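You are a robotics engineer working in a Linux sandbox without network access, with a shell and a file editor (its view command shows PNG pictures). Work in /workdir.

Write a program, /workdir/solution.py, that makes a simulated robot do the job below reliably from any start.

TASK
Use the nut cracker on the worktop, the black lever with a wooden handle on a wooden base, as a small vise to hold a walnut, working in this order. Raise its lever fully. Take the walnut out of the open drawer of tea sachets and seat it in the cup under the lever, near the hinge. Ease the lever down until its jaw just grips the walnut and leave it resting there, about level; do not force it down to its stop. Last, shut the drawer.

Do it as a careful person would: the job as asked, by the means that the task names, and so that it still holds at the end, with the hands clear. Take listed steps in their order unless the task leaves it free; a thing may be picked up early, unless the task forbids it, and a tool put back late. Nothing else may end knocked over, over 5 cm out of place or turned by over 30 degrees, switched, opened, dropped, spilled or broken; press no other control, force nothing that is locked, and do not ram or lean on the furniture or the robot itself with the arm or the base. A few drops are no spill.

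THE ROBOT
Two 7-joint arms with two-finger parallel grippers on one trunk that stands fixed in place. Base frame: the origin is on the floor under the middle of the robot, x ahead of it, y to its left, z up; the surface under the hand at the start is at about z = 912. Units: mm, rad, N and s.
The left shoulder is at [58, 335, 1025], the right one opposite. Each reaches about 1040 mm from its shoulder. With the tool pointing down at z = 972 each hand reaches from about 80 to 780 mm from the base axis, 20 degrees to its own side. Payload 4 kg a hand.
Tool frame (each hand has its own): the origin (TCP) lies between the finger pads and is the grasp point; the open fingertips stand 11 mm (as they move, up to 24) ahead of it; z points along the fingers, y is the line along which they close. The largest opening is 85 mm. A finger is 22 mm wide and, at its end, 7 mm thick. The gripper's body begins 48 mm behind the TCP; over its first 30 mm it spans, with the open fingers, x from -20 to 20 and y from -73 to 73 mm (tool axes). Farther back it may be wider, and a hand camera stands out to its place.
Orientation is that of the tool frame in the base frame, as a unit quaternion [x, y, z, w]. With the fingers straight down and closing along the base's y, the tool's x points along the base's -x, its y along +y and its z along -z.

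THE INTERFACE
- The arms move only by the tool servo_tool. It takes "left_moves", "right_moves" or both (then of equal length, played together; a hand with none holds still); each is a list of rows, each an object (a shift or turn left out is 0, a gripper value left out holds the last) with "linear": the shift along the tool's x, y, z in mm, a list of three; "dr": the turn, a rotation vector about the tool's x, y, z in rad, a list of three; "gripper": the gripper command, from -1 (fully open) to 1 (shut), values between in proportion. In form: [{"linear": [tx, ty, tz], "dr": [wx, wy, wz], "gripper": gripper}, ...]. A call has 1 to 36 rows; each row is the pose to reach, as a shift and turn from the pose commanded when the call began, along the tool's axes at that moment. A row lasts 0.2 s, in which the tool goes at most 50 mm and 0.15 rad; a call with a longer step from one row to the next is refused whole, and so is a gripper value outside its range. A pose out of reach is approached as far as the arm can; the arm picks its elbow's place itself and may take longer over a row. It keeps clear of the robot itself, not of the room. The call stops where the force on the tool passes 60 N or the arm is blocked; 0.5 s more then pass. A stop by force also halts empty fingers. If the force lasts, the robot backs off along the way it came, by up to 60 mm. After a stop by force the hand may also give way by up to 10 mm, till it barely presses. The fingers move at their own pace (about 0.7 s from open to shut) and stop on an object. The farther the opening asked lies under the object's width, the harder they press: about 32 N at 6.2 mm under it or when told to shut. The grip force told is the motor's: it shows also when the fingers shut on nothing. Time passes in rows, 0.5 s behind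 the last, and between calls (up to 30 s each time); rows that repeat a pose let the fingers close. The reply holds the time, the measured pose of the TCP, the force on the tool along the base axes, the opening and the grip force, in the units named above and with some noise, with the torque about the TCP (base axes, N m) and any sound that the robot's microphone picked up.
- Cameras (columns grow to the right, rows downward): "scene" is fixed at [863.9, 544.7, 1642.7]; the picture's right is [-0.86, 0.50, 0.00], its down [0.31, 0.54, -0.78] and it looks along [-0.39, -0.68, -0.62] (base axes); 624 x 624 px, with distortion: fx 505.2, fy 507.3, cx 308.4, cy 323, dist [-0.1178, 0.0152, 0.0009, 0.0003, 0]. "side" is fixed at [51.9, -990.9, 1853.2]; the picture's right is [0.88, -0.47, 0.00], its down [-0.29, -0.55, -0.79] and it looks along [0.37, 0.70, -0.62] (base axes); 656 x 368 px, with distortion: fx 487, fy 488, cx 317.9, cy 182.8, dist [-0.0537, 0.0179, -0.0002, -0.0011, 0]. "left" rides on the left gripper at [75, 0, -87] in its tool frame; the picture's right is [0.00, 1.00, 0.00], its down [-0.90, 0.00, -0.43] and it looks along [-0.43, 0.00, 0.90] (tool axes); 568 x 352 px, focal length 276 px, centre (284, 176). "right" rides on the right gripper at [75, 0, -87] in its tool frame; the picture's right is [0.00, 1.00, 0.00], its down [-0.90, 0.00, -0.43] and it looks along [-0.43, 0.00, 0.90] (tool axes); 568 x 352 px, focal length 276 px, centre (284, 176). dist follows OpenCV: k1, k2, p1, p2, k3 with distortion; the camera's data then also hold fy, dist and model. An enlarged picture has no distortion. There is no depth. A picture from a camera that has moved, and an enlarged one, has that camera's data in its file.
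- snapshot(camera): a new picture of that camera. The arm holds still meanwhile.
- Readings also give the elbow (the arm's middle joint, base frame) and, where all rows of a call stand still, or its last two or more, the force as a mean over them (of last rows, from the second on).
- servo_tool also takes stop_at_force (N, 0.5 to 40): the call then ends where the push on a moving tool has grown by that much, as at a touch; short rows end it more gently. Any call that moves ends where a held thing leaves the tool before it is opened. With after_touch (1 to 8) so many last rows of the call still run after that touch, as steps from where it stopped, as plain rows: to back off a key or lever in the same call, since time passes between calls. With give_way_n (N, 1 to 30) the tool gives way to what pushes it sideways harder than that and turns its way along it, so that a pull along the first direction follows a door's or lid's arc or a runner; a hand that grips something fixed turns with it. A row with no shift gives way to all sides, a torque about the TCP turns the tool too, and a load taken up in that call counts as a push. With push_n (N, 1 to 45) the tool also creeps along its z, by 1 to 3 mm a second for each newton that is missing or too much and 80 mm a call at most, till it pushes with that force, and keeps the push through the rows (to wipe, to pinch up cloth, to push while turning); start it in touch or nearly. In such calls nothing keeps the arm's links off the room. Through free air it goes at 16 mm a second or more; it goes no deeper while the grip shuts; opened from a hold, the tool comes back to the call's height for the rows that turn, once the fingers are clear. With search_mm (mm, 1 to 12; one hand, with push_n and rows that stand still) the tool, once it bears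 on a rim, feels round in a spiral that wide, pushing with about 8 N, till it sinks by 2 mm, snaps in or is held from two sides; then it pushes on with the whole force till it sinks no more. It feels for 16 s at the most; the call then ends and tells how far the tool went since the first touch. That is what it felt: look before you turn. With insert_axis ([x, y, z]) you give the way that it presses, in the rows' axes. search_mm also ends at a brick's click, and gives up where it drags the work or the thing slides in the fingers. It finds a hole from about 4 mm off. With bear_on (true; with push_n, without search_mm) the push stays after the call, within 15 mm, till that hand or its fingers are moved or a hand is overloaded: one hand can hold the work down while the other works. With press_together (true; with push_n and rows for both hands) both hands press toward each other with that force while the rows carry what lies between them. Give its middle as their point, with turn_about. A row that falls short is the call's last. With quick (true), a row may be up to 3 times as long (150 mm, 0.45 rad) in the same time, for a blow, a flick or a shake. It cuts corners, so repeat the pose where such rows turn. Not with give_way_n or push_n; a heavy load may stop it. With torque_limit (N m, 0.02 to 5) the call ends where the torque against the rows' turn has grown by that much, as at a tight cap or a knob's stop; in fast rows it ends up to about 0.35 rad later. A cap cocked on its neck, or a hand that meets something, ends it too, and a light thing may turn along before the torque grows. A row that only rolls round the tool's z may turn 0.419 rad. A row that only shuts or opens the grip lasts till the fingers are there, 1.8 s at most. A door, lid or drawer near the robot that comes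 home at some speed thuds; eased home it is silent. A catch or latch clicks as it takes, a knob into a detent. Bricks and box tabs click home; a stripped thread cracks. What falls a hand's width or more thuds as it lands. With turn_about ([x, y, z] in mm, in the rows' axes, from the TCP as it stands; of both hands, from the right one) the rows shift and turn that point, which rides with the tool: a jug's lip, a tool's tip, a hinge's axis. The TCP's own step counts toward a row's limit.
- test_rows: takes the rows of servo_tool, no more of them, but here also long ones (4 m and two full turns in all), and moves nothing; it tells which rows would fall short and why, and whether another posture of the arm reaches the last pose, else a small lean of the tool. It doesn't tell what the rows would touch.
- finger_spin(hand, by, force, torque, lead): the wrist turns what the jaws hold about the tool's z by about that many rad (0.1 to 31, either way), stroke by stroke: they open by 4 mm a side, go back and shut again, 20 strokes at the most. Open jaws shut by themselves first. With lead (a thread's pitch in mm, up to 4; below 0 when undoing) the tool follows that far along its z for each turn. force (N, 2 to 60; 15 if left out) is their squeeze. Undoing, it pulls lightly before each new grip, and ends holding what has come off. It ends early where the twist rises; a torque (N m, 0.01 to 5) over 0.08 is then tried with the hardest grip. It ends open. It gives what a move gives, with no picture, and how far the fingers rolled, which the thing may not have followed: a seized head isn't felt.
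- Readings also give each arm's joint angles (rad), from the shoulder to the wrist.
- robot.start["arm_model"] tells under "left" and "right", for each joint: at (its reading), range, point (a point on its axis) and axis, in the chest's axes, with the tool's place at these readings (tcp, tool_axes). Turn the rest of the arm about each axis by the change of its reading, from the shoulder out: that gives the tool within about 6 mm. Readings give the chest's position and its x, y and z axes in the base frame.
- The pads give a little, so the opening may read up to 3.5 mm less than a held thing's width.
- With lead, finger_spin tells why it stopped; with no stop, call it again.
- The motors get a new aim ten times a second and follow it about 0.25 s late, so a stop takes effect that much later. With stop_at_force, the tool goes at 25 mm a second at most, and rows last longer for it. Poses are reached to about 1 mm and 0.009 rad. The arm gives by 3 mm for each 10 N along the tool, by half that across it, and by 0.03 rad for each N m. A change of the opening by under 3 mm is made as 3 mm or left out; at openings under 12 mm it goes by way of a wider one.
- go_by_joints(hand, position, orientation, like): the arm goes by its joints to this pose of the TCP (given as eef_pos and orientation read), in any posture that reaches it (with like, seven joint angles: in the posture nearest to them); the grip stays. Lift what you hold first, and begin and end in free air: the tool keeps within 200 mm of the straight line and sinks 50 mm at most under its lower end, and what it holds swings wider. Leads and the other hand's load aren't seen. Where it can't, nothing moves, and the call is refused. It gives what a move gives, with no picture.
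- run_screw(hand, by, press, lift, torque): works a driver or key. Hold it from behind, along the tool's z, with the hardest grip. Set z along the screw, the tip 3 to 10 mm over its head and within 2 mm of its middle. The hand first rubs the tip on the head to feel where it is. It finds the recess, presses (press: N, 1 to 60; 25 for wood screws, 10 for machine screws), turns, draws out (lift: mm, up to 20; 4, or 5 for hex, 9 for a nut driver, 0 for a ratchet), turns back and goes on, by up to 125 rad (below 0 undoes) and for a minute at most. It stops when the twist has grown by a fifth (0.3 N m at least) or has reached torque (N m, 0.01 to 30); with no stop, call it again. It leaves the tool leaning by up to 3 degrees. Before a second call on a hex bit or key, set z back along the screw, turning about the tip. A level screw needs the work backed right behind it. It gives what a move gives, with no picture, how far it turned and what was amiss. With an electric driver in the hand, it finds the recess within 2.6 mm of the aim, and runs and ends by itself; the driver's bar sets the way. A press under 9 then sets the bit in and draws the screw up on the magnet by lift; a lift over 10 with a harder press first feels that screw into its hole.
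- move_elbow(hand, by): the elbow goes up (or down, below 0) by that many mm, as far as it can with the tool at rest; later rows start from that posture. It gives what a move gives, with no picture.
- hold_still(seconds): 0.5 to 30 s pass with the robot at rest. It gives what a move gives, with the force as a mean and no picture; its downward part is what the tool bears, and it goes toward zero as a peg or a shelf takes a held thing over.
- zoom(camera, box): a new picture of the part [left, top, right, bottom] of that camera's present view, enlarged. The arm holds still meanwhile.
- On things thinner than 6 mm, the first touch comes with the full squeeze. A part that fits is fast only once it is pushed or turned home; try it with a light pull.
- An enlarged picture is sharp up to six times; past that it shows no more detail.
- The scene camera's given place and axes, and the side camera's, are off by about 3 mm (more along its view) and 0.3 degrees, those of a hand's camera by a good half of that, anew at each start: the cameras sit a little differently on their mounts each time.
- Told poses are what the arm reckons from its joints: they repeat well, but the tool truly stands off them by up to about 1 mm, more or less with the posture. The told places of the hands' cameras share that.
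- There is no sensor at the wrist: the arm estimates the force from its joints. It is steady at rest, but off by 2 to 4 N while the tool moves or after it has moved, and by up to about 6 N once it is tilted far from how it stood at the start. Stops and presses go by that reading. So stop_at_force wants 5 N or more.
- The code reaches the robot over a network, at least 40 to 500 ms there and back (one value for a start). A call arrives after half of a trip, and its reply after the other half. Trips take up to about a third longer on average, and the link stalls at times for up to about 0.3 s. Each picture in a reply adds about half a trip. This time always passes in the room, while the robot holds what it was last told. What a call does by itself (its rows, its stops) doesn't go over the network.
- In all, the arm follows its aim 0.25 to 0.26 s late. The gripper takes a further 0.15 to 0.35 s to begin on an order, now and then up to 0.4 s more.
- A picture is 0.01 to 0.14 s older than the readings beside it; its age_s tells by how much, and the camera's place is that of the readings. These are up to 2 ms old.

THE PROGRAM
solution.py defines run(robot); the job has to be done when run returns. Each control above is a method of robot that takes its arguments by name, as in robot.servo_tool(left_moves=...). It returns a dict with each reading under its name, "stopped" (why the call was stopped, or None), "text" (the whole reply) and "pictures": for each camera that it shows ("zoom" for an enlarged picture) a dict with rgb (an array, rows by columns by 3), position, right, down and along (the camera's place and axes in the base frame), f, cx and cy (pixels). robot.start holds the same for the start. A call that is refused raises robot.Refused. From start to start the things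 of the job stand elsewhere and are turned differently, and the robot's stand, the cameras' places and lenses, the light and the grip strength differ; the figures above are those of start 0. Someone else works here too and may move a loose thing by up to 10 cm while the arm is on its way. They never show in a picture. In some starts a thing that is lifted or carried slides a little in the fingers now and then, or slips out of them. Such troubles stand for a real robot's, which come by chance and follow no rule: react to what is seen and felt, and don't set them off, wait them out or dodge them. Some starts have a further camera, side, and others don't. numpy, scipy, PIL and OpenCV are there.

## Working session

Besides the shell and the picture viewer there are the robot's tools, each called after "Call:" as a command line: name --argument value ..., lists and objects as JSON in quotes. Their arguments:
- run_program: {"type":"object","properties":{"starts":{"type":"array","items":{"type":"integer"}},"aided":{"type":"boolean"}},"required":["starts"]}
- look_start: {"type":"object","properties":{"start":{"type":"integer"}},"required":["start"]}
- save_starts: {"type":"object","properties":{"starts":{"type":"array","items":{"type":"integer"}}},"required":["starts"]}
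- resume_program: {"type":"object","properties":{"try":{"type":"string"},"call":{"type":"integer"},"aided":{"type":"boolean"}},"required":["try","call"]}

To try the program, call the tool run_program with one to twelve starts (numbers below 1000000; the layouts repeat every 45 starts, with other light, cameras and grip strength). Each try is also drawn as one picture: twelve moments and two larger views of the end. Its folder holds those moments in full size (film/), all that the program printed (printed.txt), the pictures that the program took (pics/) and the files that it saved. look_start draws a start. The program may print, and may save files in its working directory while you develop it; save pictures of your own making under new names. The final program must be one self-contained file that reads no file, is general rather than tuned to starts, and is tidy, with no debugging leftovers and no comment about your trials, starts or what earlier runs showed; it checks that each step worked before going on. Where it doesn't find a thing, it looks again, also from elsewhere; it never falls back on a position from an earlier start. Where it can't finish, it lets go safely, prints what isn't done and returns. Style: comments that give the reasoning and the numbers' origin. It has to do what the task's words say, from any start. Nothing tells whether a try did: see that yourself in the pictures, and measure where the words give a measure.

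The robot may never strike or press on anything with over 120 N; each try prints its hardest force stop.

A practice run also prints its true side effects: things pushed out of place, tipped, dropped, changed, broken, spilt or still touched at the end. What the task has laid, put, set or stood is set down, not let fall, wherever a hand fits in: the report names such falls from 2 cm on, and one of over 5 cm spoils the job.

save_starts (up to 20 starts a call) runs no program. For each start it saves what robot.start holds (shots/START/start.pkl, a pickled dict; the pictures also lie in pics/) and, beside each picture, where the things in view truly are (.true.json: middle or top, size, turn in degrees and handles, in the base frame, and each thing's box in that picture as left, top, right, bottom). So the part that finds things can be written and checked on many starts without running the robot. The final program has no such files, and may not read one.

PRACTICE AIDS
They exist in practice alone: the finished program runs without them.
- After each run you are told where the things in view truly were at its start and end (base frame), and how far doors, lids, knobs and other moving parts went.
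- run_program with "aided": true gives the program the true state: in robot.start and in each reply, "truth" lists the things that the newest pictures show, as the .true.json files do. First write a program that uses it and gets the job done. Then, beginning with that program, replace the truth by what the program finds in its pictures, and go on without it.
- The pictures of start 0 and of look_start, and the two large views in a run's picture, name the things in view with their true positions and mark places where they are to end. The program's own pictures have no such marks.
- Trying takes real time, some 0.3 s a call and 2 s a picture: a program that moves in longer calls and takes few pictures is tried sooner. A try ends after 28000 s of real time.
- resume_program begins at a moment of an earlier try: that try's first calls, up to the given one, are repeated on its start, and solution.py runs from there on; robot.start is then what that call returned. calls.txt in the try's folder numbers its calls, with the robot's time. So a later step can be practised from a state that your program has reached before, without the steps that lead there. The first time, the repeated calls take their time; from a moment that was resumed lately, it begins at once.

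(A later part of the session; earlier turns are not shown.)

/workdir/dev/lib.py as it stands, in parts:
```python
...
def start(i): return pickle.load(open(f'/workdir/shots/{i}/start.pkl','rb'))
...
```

View /workdir/dev/o.png

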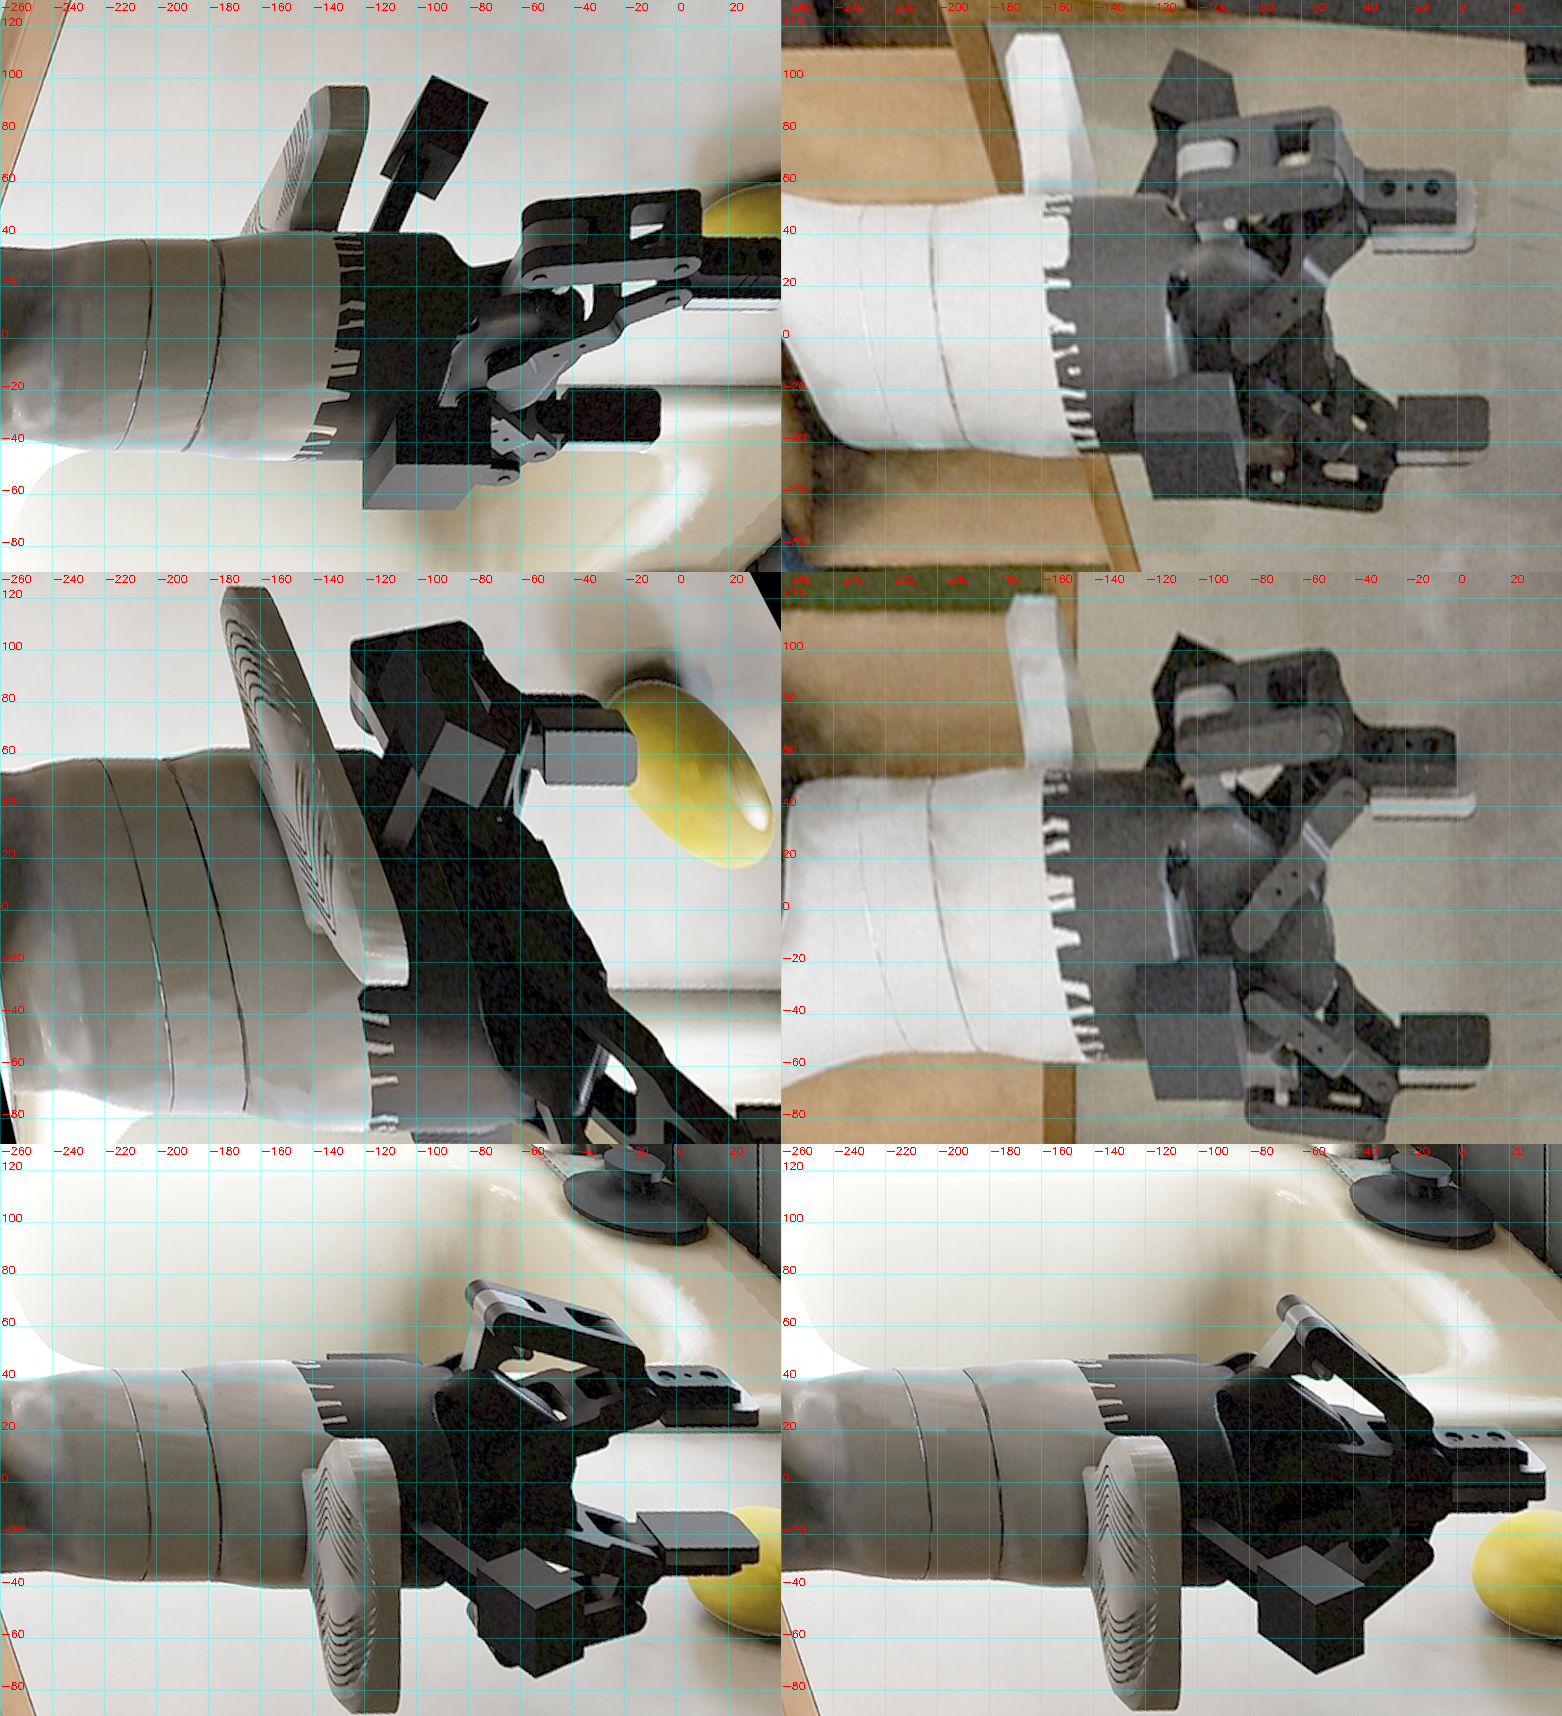

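```bash
cd /workdir/dev; cat > kin.py <<'E'
from lib import *
from scipy.spatial.transform import Rotation as Rot
S=start(0); CH=np.array([0,0,1024.8])
def fk(h,q,all=False):
    m=S['arm_model'][h]; R=np.eye(3); t=np.zeros(3); P=[];A=[]
    for i in range(7):
        p=np.array(m['point'][i]); a=np.array(m['axis'][i]); a=a/np.linalg.norm(a)
        P.append(R@p+t+CH);A.append(R@a)
        Ri=Rot.from_rotvec(a*(q[i]-m['at'][i])).as_matrix()
        t=t+R@(p-Ri@p); R=R@Ri
    x=R@np.array(m['tcp'])+t+CH; O=R@np.array(m['tool_axes']).T
    return (x,O,np.array(P),np.array(A)) if all else (x,O)
def ik(h,p,R,q,it=60,pull=0.3):
    q=np.array(q,float)
    for _ in range(it):
        x,O,P,A=fk(h,q,True)
        e=np.r_[(p-x)/300,Rot.from_matrix(R@O.T).as_rotvec()]
        J=np.r_[np.cross(A,x-P).T/300,A.T]
        Ji=J.T@np.linalg.inv(J@J.T+1e-4*np.eye(6))
        g=np.zeros(7); g[:3]=np.cross(A[:3],P[3]-P[:3])[:,2]/400
        dq=Ji@e+pull*(np.eye(7)-Ji@J)@g*(_<it-8)
        q+=dq*min(1,0.3/max(1e-9,abs(dq).max()))
    return q,np.linalg.norm(e)*300
E
cat > gs.py <<'E'
from kin import *
def tipz(w): return 11+13*np.sqrt(max(0,1-(w/85)**2))
def boxpts(x0,x1,y0,y1,z0,z1,s=8):
    g=[np.linspace(a,b,max(2,int(np.ceil((b-a)/s))+1)) for a,b in((x0,x1),(y0,y1),(z0,z1))]
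    X=np.stack(np.meshgrid(*g,indexing='ij'),-1); m=np.ones(X.shape[:3],bool); m[1:-1,1:-1,1:-1]=False
    return X[m]
def cyl(r,z0,z1):
    a=np.linspace(0,2*np.pi,20,endpoint=False); zs=np.arange(z0,z1+1,10)
    return np.array([[r*np.cos(t),r*np.sin(t),z] for t in a for z in zs])
def hand(w):
    t=tipz(w); F=[];Bd=[]
    for s in(1,-1):
        f=np.r_[boxpts(-11,11,w/2,w/2+7,t-8,t),boxpts(-11,11,w/2,w/2+14,t-40,t-7)]; F.append(f*[1,s,1])
        for k in np.linspace(0,1,8):
            y=(w/2+20)*(1-k)+70*k; z=(t-42)*(1-k)+(-78)*k
            Bd.append(boxpts(-19,19,y-10,y,z-4,z)*[1,s,1])
    Bd+=[boxpts(-20,20,-70,70,-100,-78),boxpts(-30,30,-38,38,-90,-60),cyl(40,-145,-85),cyl(45,-330,-145),boxpts(-50,-28,-20,20,-125,-85),boxpts(62,97,-14,14,-116,-81),boxpts(35,77,-46,46,-168,-140)]
    return np.concatenate(F),np.concatenate(Bd)
BOX=np.array([[-171,400,113,123,740,824],[-171,400,-123,-113,740,824],[-171,-163,-123,123,740,824],[-191,-172,-137,137,730,837],[39,700,-2000,2000,868,912],[78,700,-2000,2000,824,912]],float)
def clear(P):
    d=np.maximum(BOX[None,:,0::2]-P[:,None],P[:,None]-BOX[None,:,1::2])
    return (np.linalg.norm(np.maximum(d,0),axis=-1)+np.minimum(d.max(-1),0)).min()
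def orient(az,t,roll):
    # az: direction in which the body leans, from -v toward -u; roll 0: camera under
    az,t,roll=np.radians([az,t,roll]); l=np.array([-np.sin(az),-np.cos(az),0])
    z=-np.sin(t)*l-np.cos(t)*Z; x=np.cos(t)*l-np.sin(t)*Z; y=np.cross(z,x)
    x2=np.cos(roll)*x+np.sin(roll)*y
    return np.stack([x2,np.cross(z,x2),z],1)
if __name__=='__main__':
    F,Bd=hand(52); M=np.stack([U,V,Z],1)
    for D in [(401,596)]:
      for w in [(35,80),(35,88),(35,40),(35,0),(11,37),(-8,90),(-45,90),(-50,-10),(-9,-6),(-20,40)]:
        for mode in (0,180):
            res=[]
            for az in range(-30,100,10):
                for t in range(10,66,5):
                    for roll in range(-40,41,10):
                        R=orient(az,t,roll+mode)
                        if abs(R[2,1])>0.22: continue
                        p=np.array([w[0],w[1],767])-R[:,2]*(tipz(31)-7)
                        wr=p-309*R[:,2]+[D[0],D[1],0]
                        reach=np.linalg.norm(wr-[278,-196,1025])
                        if reach>715: continue
                        cf=clear(F@R.T+p); cb=clear(Bd@R.T+p)
                        res.append((min(cf+4,cb),az,t,roll,round(cf),round(cb),round(reach),round(R[2,1],2)))
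            res.sort(reverse=True)
            out=[]
            for r in res[:2]:
                R=orient(r[1],r[2],r[3]+mode); p=np.array([w[0]+D[0],w[1]+D[1],767])-R[:,2]*15
                q,e=ik('right',M@p,M@R,[0.6,0.9,0,1,0,0.8,2.5 if mode==0 else 0])
                out.append((r[1:],np.round(q,1).tolist()))
            print(w,mode,out)
E
python3 gs.py | sed 's/np.float64//g'
```

```text
(35, 80) 0 [((40, 55, -10, 5, 9, 672, (-0.14)), [0.9, 1.3, 0.3, 0.9, 1.1, 0.5, 1.6]), ((40, 60, 0, 4, 12, 664, (0.0)), [1.0, 1.4, 0.5, 0.9, 1.1, 0.4, 1.2])]
(35, 80) 180 [((30, 60, -10, 10, 15, 636, (0.15)), [1.1, 1.4, 0.8, 1.1, -0.4, -0.0, -0.4]), ((30, 60, 0, 8, 10, 636, (0.0)), [1.1, 1.4, 0.8, 1.1, -0.5, -0.0, -0.5])]
(35, 88) 0 [((30, 55, -10, 2, 7, 654, (-0.14)), [1.0, 1.3, 0.6, 1.0, 0.6, 0.1, 2.0]), ((30, 60, -10, 2, 4, 644, (-0.15)), [1.1, 1.4, 0.8, 1.1, 0.1, -0.0, 2.2])]
(35, 88) 180 [((30, 60, -10, 2, 15, 644, (0.15)), [1.1, 1.4, 0.8, 1.1, -0.2, -0.0, -0.6]), ((30, 55, -10, 2, 8, 654, (0.14)), [1.0, 1.3, 0.6, 1.0, 0.3, 0.1, -0.9])]
(35, 40) 0 [((50, 45, 10, 37, 13, 685, (0.12)), [0.9, 1.3, 0.2, 0.8, 0.7, 0.7, 1.5]), ((60, 50, -10, 37, 13, 712, (-0.13)), [0.9, 1.4, 0.2, 0.6, 0.8, 0.9, 1.7])]
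(35, 40) 180 [((60, 55, -10, 37, 26, 706, (0.14)), [1.0, 1.4, 0.3, 0.6, 0.8, 0.9, -1.5]), ((50, 55, -10, 39, 20, 666, (0.14)), [1.0, 1.3, 0.3, 0.9, 1.0, 0.6, -1.6])]
(35, 0) 0 [((60, 40, 0, 42, 13, 688, (0.0)), [0.9, 1.3, 0.1, 0.8, 0.6, 0.9, 1.7]), ((70, 50, 10, 58, 10, 713, (0.13)), [0.9, 1.4, 0.2, 0.6, 0.7, 1.1, 1.3])]
(35, 0) 180 [((70, 50, -10, 45, 16, 713, (0.13)), [0.9, 1.4, 0.2, 0.6, 0.7, 1.1, -1.5]), ((70, 55, 10, 59, 13, 711, (-0.14)), [1.0, 1.4, 0.3, 0.6, 0.7, 1.1, -1.9])]
(11, 37) 0 [((50, 40, 20, 39, 28, 695, (0.22)), [0.9, 1.3, 0.2, 0.7, 0.6, 0.8, 1.5]), ((50, 35, 10, 39, 25, 709, (0.1)), [0.8, 1.3, 0.1, 0.6, 0.4, 0.9, 1.8])]
(11, 37) 180 [((60, 50, -10, 40, 32, 711, (0.13)), [1.0, 1.4, 0.2, 0.6, 0.7, 1.0, -1.4]), ((60, 50, 0, 39, 31, 711, (0.0)), [1.0, 1.4, 0.3, 0.6, 0.7, 0.9, -1.6])]
(-8, 90) 0 [((20, 50, -10, 4, 9, 651, (-0.13)), [0.9, 1.2, 0.3, 1.0, 0.5, 0.1, 2.4]), ((10, 50, 0, 6, 8, 643, (0.0)), [0.7, 1.2, 0.1, 1.1, 0.3, 0.0, 2.8])]
(-8, 90) 180 [((10, 55, 0, 7, 17, 628, (0.0)), [0.7, 1.2, 0.1, 1.1, -0.1, -0.2, -0.0]), ((10, 50, 0, 6, 11, 643, (0.0)), [0.7, 1.2, 0.1, 1.1, -0.0, 0.0, -0.1])]
(-45, 90) 0 [((0, 45, 0, 12, 15, 657, (0.0)), [0.6, 1.2, -0.2, 1.0, 0.1, 0.2, 3.3]), ((0, 40, 0, 11, 14, 678, (0.0)), [0.6, 1.2, -0.1, 0.8, -0.1, 0.4, 3.3])]
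(-45, 90) 180 [((0, 55, 0, 12, 23, 625, (0.0)), [0.6, 1.2, -0.2, 1.1, 0.2, -0.2, -0.0]), ((0, 50, 0, 12, 18, 640, (0.0)), [0.6, 1.2, -0.2, 1.1, 0.0, 0.0, 0.2])]
(-50, -10) 0 [((20, 15, 40, 55, 20, 707, (0.17)), [0.7, 1.2, 0.1, 0.6, 0.0, 1.0, 2.2]), ((30, 15, 30, 56, 20, 712, (0.13)), [0.8, 1.3, 0.1, 0.6, 0.0, 1.1, 2.1])]
(-50, -10) 180 [((30, 15, -30, 69, 32, 712, (0.13)), [0.8, 1.3, 0.1, 0.6, 0.1, 1.1, 0.0]), ((30, 20, -30, 67, 32, 688, (0.17)), [0.8, 1.2, 0.1, 0.8, 0.1, 0.9, -0.0])]
(-9, -6) 0 [((50, 25, 10, 58, 20, 699, (0.07)), [0.8, 1.2, 0.1, 0.7, 0.3, 1.0, 2.0]), ((60, 30, 0, 59, 19, 706, (-0.0)), [0.8, 1.3, 0.1, 0.6, 0.4, 1.0, 1.9])]
(-9, -6) 180 [((60, 35, -20, 63, 29, 694, (0.2)), [0.9, 1.3, 0.1, 0.7, 0.5, 1.0, -1.0]), ((60, 30, -20, 64, 27, 706, (0.17)), [0.9, 1.3, 0.1, 0.6, 0.4, 1.0, -0.9])]
(-20, 40) 0 [((30, 25, 30, 36, 29, 715, (0.21)), [0.8, 1.3, 0.1, 0.5, 0.1, 0.9, 2.1]), ((40, 30, 10, 38, 27, 708, (0.09)), [0.8, 1.3, 0.1, 0.6, 0.3, 0.9, 2.1])]
(-20, 40) 180 [((40, 40, 0, 42, 37, 673, (0.0)), [0.9, 1.2, 0.2, 0.9, 0.5, 0.6, -1.2]), ((50, 35, -10, 40, 36, 713, (0.1)), [0.9, 1.3, 0.2, 0.6, 0.4, 0.9, -1.0])]
```

```bash
cd /workdir; cat > dev/aided.py <<'E'
import json
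import numpy as np
from scipy.spatial.transform import Rotation as Rot
U=np.array([1,-1,0])/2**.5; V=np.array([1,1,0])/2**.5; UP=Z=np.array([0,0,1.])
def K(p): p=np.array(p); return np.round([p@U,p@V,p[2]],1).tolist()
def unit(v): return v/np.linalg.norm(v)
def frame(z,x):
    z=unit(z); x=unit(x-z*(x@z))
    return np.stack([x,np.cross(z,x),z],1)
def tip(w): return 11+13*np.sqrt(max(0,1-(w/85)**2))
CAM=np.array([75,0,-87.]); CAM_TILT=np.arctan2(0.432,0.902)
def view(target,direction,dist,up):
    C=frame(direction,up); R=C@Rot.from_rotvec([0,CAM_TILT,0]).as_matrix()
    return target-C[:,2]*dist-R@CAM,R
def leaning(toward,t,roll=0):
    t,roll=np.radians([t,roll])
    return frame(np.sin(t)*toward-np.cos(t)*UP,np.cos(t)*toward+np.sin(t)*UP)@Rot.from_rotvec([0,0,roll]).as_matrix()
def boxpts(x0,x1,y0,y1,z0,z1,s=10):
    g=[np.linspace(a,b,max(2,int(np.ceil((b-a)/s))+1)) for a,b in((x0,x1),(y0,y1),(z0,z1))]
    X=np.stack(np.meshgrid(*g,indexing='ij'),-1); m=np.ones(X.shape[:3],bool); m[1:-1,1:-1,1:-1]=False
    return X[m]
def cyl(r,z0,z1):
    a=np.linspace(0,2*np.pi,16,endpoint=False); zs=np.arange(z0,z1+1,15)
    return np.array([[r*np.cos(t),r*np.sin(t),z] for t in a for z in zs])
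def handpts(w):
    t=tip(w); F=[];Bd=[]
    for s in(1,-1):
        f=np.r_[boxpts(-11,11,w/2,w/2+7,t-8,t),boxpts(-11,11,w/2,w/2+14,t-40,t-7)]; F.append(f*[1,s,1])
        for k in np.linspace(0,1,6):
            y=(w/2+20)*(1-k)+70*k; z=(t-42)*(1-k)+(-78)*k
            Bd.append(boxpts(-19,19,y-1,y,z-1,z,20)*[1,s,1])
    Bd+=[boxpts(-20,20,-70,70,-100,-78),boxpts(-30,30,-38,38,-90,-60),cyl(40,-145,-85),cyl(45,-330,-145),boxpts(-50,-28,-20,20,-125,-85),boxpts(62,97,-14,14,-116,-81),boxpts(35,77,-46,46,-168,-140)]
    return np.concatenate(F),np.concatenate(Bd)
BOX=np.array([[-171,400,113,123,740,824],[-171,400,-123,-113,740,824],[-171,-163,-123,123,740,824],[-191,-172,-137,137,730,837],[39,700,-2000,2000,868,912],[78,700,-2000,2000,824,912]],float)
def clear(P):
    d=np.maximum(BOX[None,:,0::2]-P[:,None],P[:,None]-BOX[None,:,1::2])
    return (np.linalg.norm(np.maximum(d,0),axis=-1)+np.minimum(d.max(-1),0)).min()

class Rig:
    def __init__(s,robot): s.r=robot; s.last=robot.start; s.T={}; s.log=[]; s.note(robot.start); s.n=0
    def note(s,r):
        for t in r.get('truth',[]): s.T[t['name']]=t
    def pose(s,h): return np.array(s.last[h+'_eef_pos']),Rot.from_quat(s.last[h+'_orientation']).as_matrix()
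    def move(s,h,poses,width=None,step=35,turn=0.13,hold=0,tag='',**k):
        pa,Ra=s.pose(h); pts=[]
        for p,R in poses:
            w=Rot.from_matrix(Ra.T@R).as_rotvec()
            n=int(max(1,np.ceil(np.linalg.norm(p-pa)/step),np.ceil(np.linalg.norm(w)/turn)))
            pts+=[(pa+(p-pa)*i/n,Ra@Rot.from_rotvec(w*i/n).as_matrix()) for i in range(1,n+1)]
            pa,Ra=p,R
        pts+=pts[-1:]*hold
        p0,R0=s.pose(h)
        for c in range(0,len(pts),36):
            rows=[{'linear':(R0.T@(p-p0)).tolist(),'dr':Rot.from_matrix(R0.T@R).as_rotvec().tolist()} for p,R in pts[c:c+36]]
            if width is not None: rows[0]['gripper']=float(np.clip(1-2*width/85,-1,1))
            s.last=s.r.servo_tool(**{h+'_moves':rows},**k)
            p0,R0=pts[c:c+36][-1]
            if c+36>=len(pts) or s.last['stopped'] or 'reach' in s.last['text']: s.show(h,tag,p0)
            if s.last['stopped']: break
        return s.last
    def grip(s,h,w,tag='grip'): return s.move(h,[s.pose(h)],width=w,hold=1,tag=tag)
    def show(s,h,tag,pa):
        r=s.last
        extra=[l for l in r['text'].split('\n') if not l.startswith(('t:','left_','right_','chest','right joints','left joints'))]
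        f=lambda v,n=0:' '.join(f'{x:.{n}f}' for x in v)
        print(f"{tag:8s} t{r['t']:.0f} p[{f(K(r[h+'_eef_pos']))}] e{np.linalg.norm(np.array(r[h+'_eef_pos'])-pa):.1f} F[{f(K(r[h+'_wrist_force']),1)}] w{r[h+'_width']}/{r[h+'_grip_force']} q[{f(r[h+'_joint angles'],1)}] el[{f(K(r[h+'_elbow']))}]",r['stopped'] or '',extra or '')
    def snap(s,cam,tag,box=None):
        r=s.r.zoom(camera=cam,box=box) if box else s.r.snapshot(camera=cam)
        s.note(r); pic=list(r['pictures'].values())[0]
        s.log.append(dict(tag=tag,cam=cam,position=np.array(pic['position']).tolist(),f=pic['f'],truth=dict(s.T),seen=[t['name'] for t in r.get('truth',[])],pose=[x.tolist() for x in s.pose(cam)] if cam in('left','right') else None,width=s.last.get(cam+'_width')))
        json.dump(s.log,open('log.json','w'))
        L=s.T['nut cracker lever']
        print('  snap',tag,'piv',K(L['pivot']),L['now'],'wal',K(s.T['walnut']['centre']),s.T['walnut'].get('tilt'),'dr',s.T['toaster drawer']['now'])
    def cracker(s):
        L=s.T['nut cracker lever']; b=unit(np.array(L['axis'])); return np.array(L['pivot']),np.cross(b,UP),b,L['now']

def run(robot):
    g=Rig(robot); h='right'
    def lev(al,r,off=0):
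        al=np.radians(al); return piv+r*(-np.cos(al)*a+np.sin(al)*Z)+off*(np.sin(al)*a+np.cos(al)*Z)
    def fork(al): al=np.radians(al); return frame(b,np.cos(al)*a-np.sin(al)*Z)
    def sideview(al): return view(piv-70*a+(30+0.8*max(al,0))*Z,b-0.45*Z-0.15*a,340,a)
    D=np.array(g.T['toaster drawer']['centre']); D[2]=0
    piv,a,b,al=g.cracker()
    # left hand back
    lp,lR=g.pose('left')
    park=view(D+800*Z-60*U,0.62*U+0.33*V-0.72*Z,640,-U)
    g.move('left',[park],tag='park'); g.snap('left','park')
    p,R=g.pose(h)
    look=view(piv-110*a-40*Z,0.35*a-Z,340,a)
    p1=np.array([400,-230,1230.])
    g.move(h,[(p1,frame(-Z,V)),(p1,frame(-Z,U)),look],tag='look',turn=0.145); g.snap(h,'look')
    piv,a,b,al=g.cracker()
    R=leaning(a,56); G=lev(al,225)-R[:,2]*(tip(24)-9)
    g.move(h,[(G-R[:,2]*70+30*Z,R)],width=50,tag='pre'); g.snap(h,'prelever')
    piv,a,b,al=g.cracker(); G=lev(al,225)-R[:,2]*(tip(24)-9)
    g.move(h,[(G-R[:,2]*35,R),(G,R)],step=15,tag='at')
    g.grip(h,19)
    arc=[]
    for x in np.linspace(al,29,12)[1:]:
        R=leaning(a,56-(x-al)); arc.append((lev(x,225)-R[:,2]*(tip(24)-9),R))
    g.move(h,arc,tag='lift')
    g.grip(h,50)
    p,R=g.pose(h)
    g.move(h,[(p-R[:,2]*30-15*a,R),(p-R[:,2]*30-15*a-120*b,R),sideview(29)],width=60,tag='side'); g.snap(h,'side29')
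    piv,a,b,al=g.cracker()
    def fk(x,off): return lev(x,195,off)-b*(tip(40)-18),fork(x)
    p,R=fk(al,0)
    g.move(h,[(p-70*b,R)],width=40,tag='prefork');g.snap(h,'prefork')
    g.move(h,[(p,R)],step=20,tag='fork')
    g.move(h,[fk(x,8) for x in np.linspace(al,70,12)],tag='up')
    g.move(h,[fk(x,8) for x in np.linspace(70,81,11)[1:]],hold=2,tag='up2'); g.snap(h,'top')
    p,R=fk(80,0)
    g.move(h,[fk(79,8),(p,R),(p-70*b,R),sideview(80)],step=25,tag='side'); g.snap(h,'side80')
    piv,a,b,al=g.cracker()
    # to the drawer
    via=(piv-300*a-60*b+130*Z,leaning(unit(a+b),40))
    dl=view(D+760*Z-20*U,0.22*U+0.3*V-Z,360,unit(0.5*U+V))
    g.move(h,[via,dl],width=85,tag='drawer'); g.snap(h,'drawer'); g.snap(h,'drawerz',[189,117,379,235])
    W=np.array(g.T['walnut']['centre']); yaw=np.radians(g.T['walnut']['yaw']); long=np.array([np.cos(yaw),np.sin(yaw),0])
    M=np.stack([U,V,Z],1); best=None
    F,Bd=handpts(50)
    for az in range(-10,81,10):
        for t in range(25,61,5):
            for roll in range(-20,21,10):
                R=leaning(np.sin(np.radians(az))*U+np.cos(np.radians(az))*V,t,roll)
                if abs(R[2,1])>0.18: continue
                p=W-R[:,2]*(tip(32)-8)
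                low=(F@R.T+p)[:,2].min()-(tip(32)-tip(50))*abs(R[2,2]); p=p+Z*max(2,754.5-low)
                if np.linalg.norm(p-309*R[:,2]-[58,-335,1025])>705: continue
                cf=clear((F@R.T+p-D)@M); cb=clear((Bd@R.T+p-D)@M)
                sc=min(cf+5,cb,20)-0.1*abs(t-45)-10*abs(R[2,1])-2*abs(R[:,1]@long)
                if best is None or sc>best[0]: best=(sc,p,R,(az,t,roll,round(cf),round(cb),round(p[2]-W[2]+R[2,2]*(tip(32)-8),1)))
    _,G,R,info=best; print('grasp',info)
    g.move(h,[(G-R[:,2]*90+40*Z,R)],width=50,tag='pre'); g.snap(h,'prewal'); 
    W2=np.array(g.T['walnut']['centre']); G=G+W2-W
    g.move(h,[(G-R[:,2]*45+8*Z,R)],step=20,tag='near'); g.snap(h,'nearwal')
    g.move(h,[(G,R)],step=10,tag='at',stop_at_force=10)
    g.grip(h,22); g.snap(h,'held')
    p,R=g.pose(h); inhand=R.T@(np.array(g.T['walnut']['centre'])-p); print('inhand',inhand.round(1))
    piv,a,b,al=g.cracker()
    Rp=leaning(a,50)
    def at(w,R): return w-R@inhand,R
    w1=D-25*U+min(max((W-D)@V,-40),40)*V+860*Z; w2=w1+95*Z
    Rm=leaning(unit(U+V),50)
    w3=D+130*U+955*Z-30*V
    cup=piv-45*a; cup[2]=950.5
    w4=w3+V*((cup-w3)@V+110)
    g.move(h,[(p-R[:,2]*15+20*Z,R),at(w1,R),at(w2,R)],step=20,tag='out'); g.snap(h,'out')
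    g.move(h,[at(w3,Rm),at(w4+10*Z,leaning(unit(U+0.4*V),50)),at(cup-80*a+30*Z,Rp)],step=25,tag='carry'); g.snap(h,'precup')
    p,R=g.pose(h); inhand=R.T@(np.array(g.T['walnut']['centre'])-p); print('inhand',inhand.round(1))
    piv,a,b,al=g.cracker(); cup=piv-45*a; cup[2]=950.5
    g.move(h,[at(cup+22*Z,Rp)],step=15,tag='over'); g.snap(h,'over')
    g.move(h,[at(cup-1*Z,Rp)],step=3,stop_at_force=6,tag='down'); g.snap(h,'down')
    g.grip(h,46)
    p,R=g.pose(h)
    g.move(h,[(p+6*Z-5*a,R),(p+25*Z-60*R[:,2],R)],step=15,tag='off'); g.snap(h,'placed')
    p,R=g.pose(h)
    g.move(h,[(p-110*a-120*b+60*Z,R),sideview(80)],tag='side',width=60); g.snap(h,'side80b')
    piv,a,b,al=g.cracker()
    p,R=fk(al,0)
    g.move(h,[(p-70*b,R)],width=40,tag='prefork')
    g.move(h,[(p,R)],step=20,tag='fork')
    g.move(h,[fk(x,-8) for x in np.linspace(al,28,16)],tag='down')
    p,R=fk(28,0)
    g.move(h,[(p,R),(p-70*b,R),sideview(28)],step=25,tag='side'); g.snap(h,'side28')
    piv,a,b,al=g.cracker()
    R=leaning(a,30)
    def push(x,off=0): return lev(x,220,12+off)+11*R[:,0]-24*R[:,2],R
    g.move(h,[(push(al,25)[0]-120*b,R),push(al,25)],width=0,tag='prepush'); g.snap(h,'prepush')
    g.move(h,[push(x) for x in np.linspace(al,8,8)],hold=2,tag='push')
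    for x in np.arange(2,-2.1,-0.5):
        g.move(h,[push(x)],step=2,hold=3,tag='p%.1f'%x); g.snap(h,'pushing')
        if g.last[h+'_wrist_force'][2]>12: break
    p,R=g.pose(h)
    g.move(h,[(p+40*Z,R),(p+60*Z-120*b,R),sideview(0)],width=60,tag='side'); g.snap(h,'side0')
    g.move(h,[(g.pose(h)[0]+80*Z-100*a,leaning(unit(a+b),30))],tag='clear')
    # drawer
    h='left'; g.snap(h,'park2')
    def dp(du,t):
        R=leaning(unit(U+0.25*V),t,180); return D+du*U-95*V+795*Z-24*R[:,2]+11*R[:,0]*0,R
    g.move(h,[(dp(-235,30)[0]+100*Z,dp(-235,30)[1]),dp(-235,30)],width=0,tag='predr'); g.snap(h,'predr')
    g.move(h,[dp(-185,35)],step=5,tag='touch',hold=2)
    g.move(h,[dp(25,50)],step=14,tag='shut',hold=2)
    g.move(h,[dp(65,50)],step=3,stop_at_force=12,tag='home'); g.snap(h,'home')
    p,R=g.pose(h)
    g.move(h,[(p-80*U+20*Z,R),park],width=85,tag='park'); g.snap(h,'shut')
E
cp dev/aided.py solution.py
```

```text
(no output)
```

Call:
run_program --starts '[0]' --aided true

```text
start 0: the program ran to its end; ended at 137 s after 81 calls; force stops 0; side effects: none; picture: runs/006_start0/film.png
truly, at the start (base frame, mm): nut cracker lever middle [543.0, -287.0, 961.0], turned to -6.0 degrees (shut -6.0, open 80.0); walnut middle [643.0, 124.0, 766.0], turned -122.0 degrees; nut cracker cup top [607.0, -351.0, 935.0], turned -135.0 degrees; toaster drawer middle [670.0, 103.0, 771.0], slid to 250.0 (shut 0.0, open 340.0); tea sachet middle [540.0, 131.0, 749.0], turned -132.0 degrees; tea sachet middle [592.0, 182.0, 749.0], turned -135.0 degrees; tea sachet middle [641.0, 234.0, 749.0], turned -134.0 degrees; nut cracker middle [558.0, -302.0, 950.0], turned -135.0 degrees; tea sachet middle [597.0, 73.0, 749.0], turned -131.0 degrees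; tea sachet middle [650.0, 125.0, 749.0], turned -132.0 degrees; tea sachet middle [700.0, 174.0, 749.0], turned -137.0 degrees
truly, at the end (base frame, mm): nut cracker lever middle [545.0, -288.0, 974.0], turned to -0.3 degrees (shut -6.0, open 80.0); walnut middle [607.0, -344.0, 951.0], turned -167.0 degrees; nut cracker cup top [609.0, -353.0, 935.0], turned -135.0 degrees; toaster drawer middle [670.0, 103.0, 771.0], slid to 250.0 (shut 0.0, open 340.0); nut cracker middle [559.0, -303.0, 950.0], turned -135.0 degrees; lemon middle [534.0, -660.0, 935.0], turned -133.0 degrees; dishwasher cancel button middle [310.0, -332.0, 806.0], slid to -0.0 (shut 0.0, open 2.0); dishwasher quick button middle [367.0, -275.0, 806.0], slid to -0.0 (shut 0.0, open 2.0); dishwasher normal button middle [395.0, -247.0, 806.0], slid to -0.0 (shut 0.0, open 2.0); dishwasher heavy button middle [424.0, -218.0, 806.0], slid to -0.0 (shut 0.0, open 2.0); plate easel middle [794.0, -482.0, 1346.0], turned -165.0 degrees
truly, parts that move: nut cracker lever turns from -6 (shut) to 80 (open) degrees: -6 at the start, -6 to 80 on the way, -0.3 at the end; toaster drawer slides from 0 (shut) to 340 (open) mm: 250 at the start, 250 to 250 on the way, 250 at the end; dishwasher heavy button slides from 0 (shut) to 2 (open) mm: -0 at the start, -0 to -0 on the way, -0 at the end; dishwasher normal button slides from 0 (shut) to 2 (open) mm: -0 at the start, -0 to -0 on the way, -0 at the end; dishwasher quick button slides from 0 (shut) to 2 (open) mm: -0 at the start, -0 to -0 on the way, -0 at the end; dishwasher cancel button slides from 0 (shut) to 2 (open) mm: -0 at the start, -0 to -0 on the way, -0 at the end; browning dial turns from 0 (shut) to 180 (open) degrees: 90 at the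 start, 90 to 90 on the way, 90 at the end; toaster cancel button slides from 0 (shut) to 2 (open) mm: -0 at the start, -0 to -0 on the way, -0 at the end
1']
  snap park2 piv [724.8, 181.7, 975.0] -0.3 wal [672.5, 186.0, 951.0] 46 dr 250.0
predr    t114 p[46 370 1178] e386.0 F[-0.1 0.1 -0.4] w30.0/1.8 q[-1.1 0.4 -2.5 1.8 0.7 1.8 2.6] el[-266 434 1408] stopped in row 2 (left hand): the arm was blocked (upper arm on something outside); the commanded pose is now the measured one ['the left upper arm leant on something, up to 18 N', 'hardest press of base, trunk or arm so far: 60 N', 'stops so far: 2', 'stopped in row 2 (left hand): the arm was blocked (upper arm on something outside); the commanded pose is now the measured one']
  snap predr piv [724.8, 181.7, 975.0] -0.3 wal [672.5, 186.0, 951.0] 46 dr 250.0
touch    t118 p[70 378 1127] e122.9 F[-0.2 -0.2 0.0] w0.0/25.8 q[-1.2 0.4 -2.5 1.9 0.8 1.5 2.6] el[-272 422 1411] stopped in row 13 (left hand): the arm was blocked (upper arm on something outside); the commanded pose is now the measured one ['the left upper arm leant on something, up to 75 N', 'hardest press of base, trunk or arm so far: 72 N', 'stops so far: 3', 'stopped in row 13 (left hand): the arm was blocked (upper arm on something outside); the commanded pose is now the measured one']
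shut     t126 p[359 435 873] e80.3 F[-0.2 -1.1 -0.3] w0.0/25.7 q[-0.1 0.8 -0.9 2.2 2.3 0.7 1.1] el[-4 502 1326] stopped in row 30 (left hand): the arm was blocked (upper arm on something outside); the commanded pose is now the measured one ['the left upper arm leant on something, up to 82 N', 'hardest press of base, trunk or arm so far: 80 N', 'stops so far: 4', 'stopped in row 30 (left hand): the arm was blocked (upper arm on something outside); the commanded pose is now the measured one']
home     t130 p[398 440 866] e72.1 F[-1.0 0.8 -0.4] w0.0/25.3 q[-0.0 0.8 -0.8 2.1 2.5 0.7 1.1] el[22 501 1309] stopped in row 15 (left hand): the arm was blocked (upper arm on something outside); the commanded pose is now the measured one ['the left upper arm leant on something, up to 73 N', 'hardest press of base, trunk or arm so far: 80 N', 'stops so far: 5', 'stopped in row 15 (left hand): the arm was blocked (upper arm on something outside); the commanded pose is now the measured one']
  snap home piv [724.8, 181.7, 975.0] -0.3 wal [672.5, 186.0, 951.0] 46 dr 250.0
park     t136 p[39 366 1196] e1.1 F[-0.9 -1.6 0.4] w84.8/0.0 q[0.9 -0.3 -0.1 1.8 0.4 1.6 3.1] el[-332 297 1421]  ['hardest press of base, trunk or arm so far: 80 N', 'stops so far: 5']
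  snap shut piv [724.8, 181.7, 975.0] -0.3 wal [672.5, 186.0, 951.0] 46 dr 250.0
```

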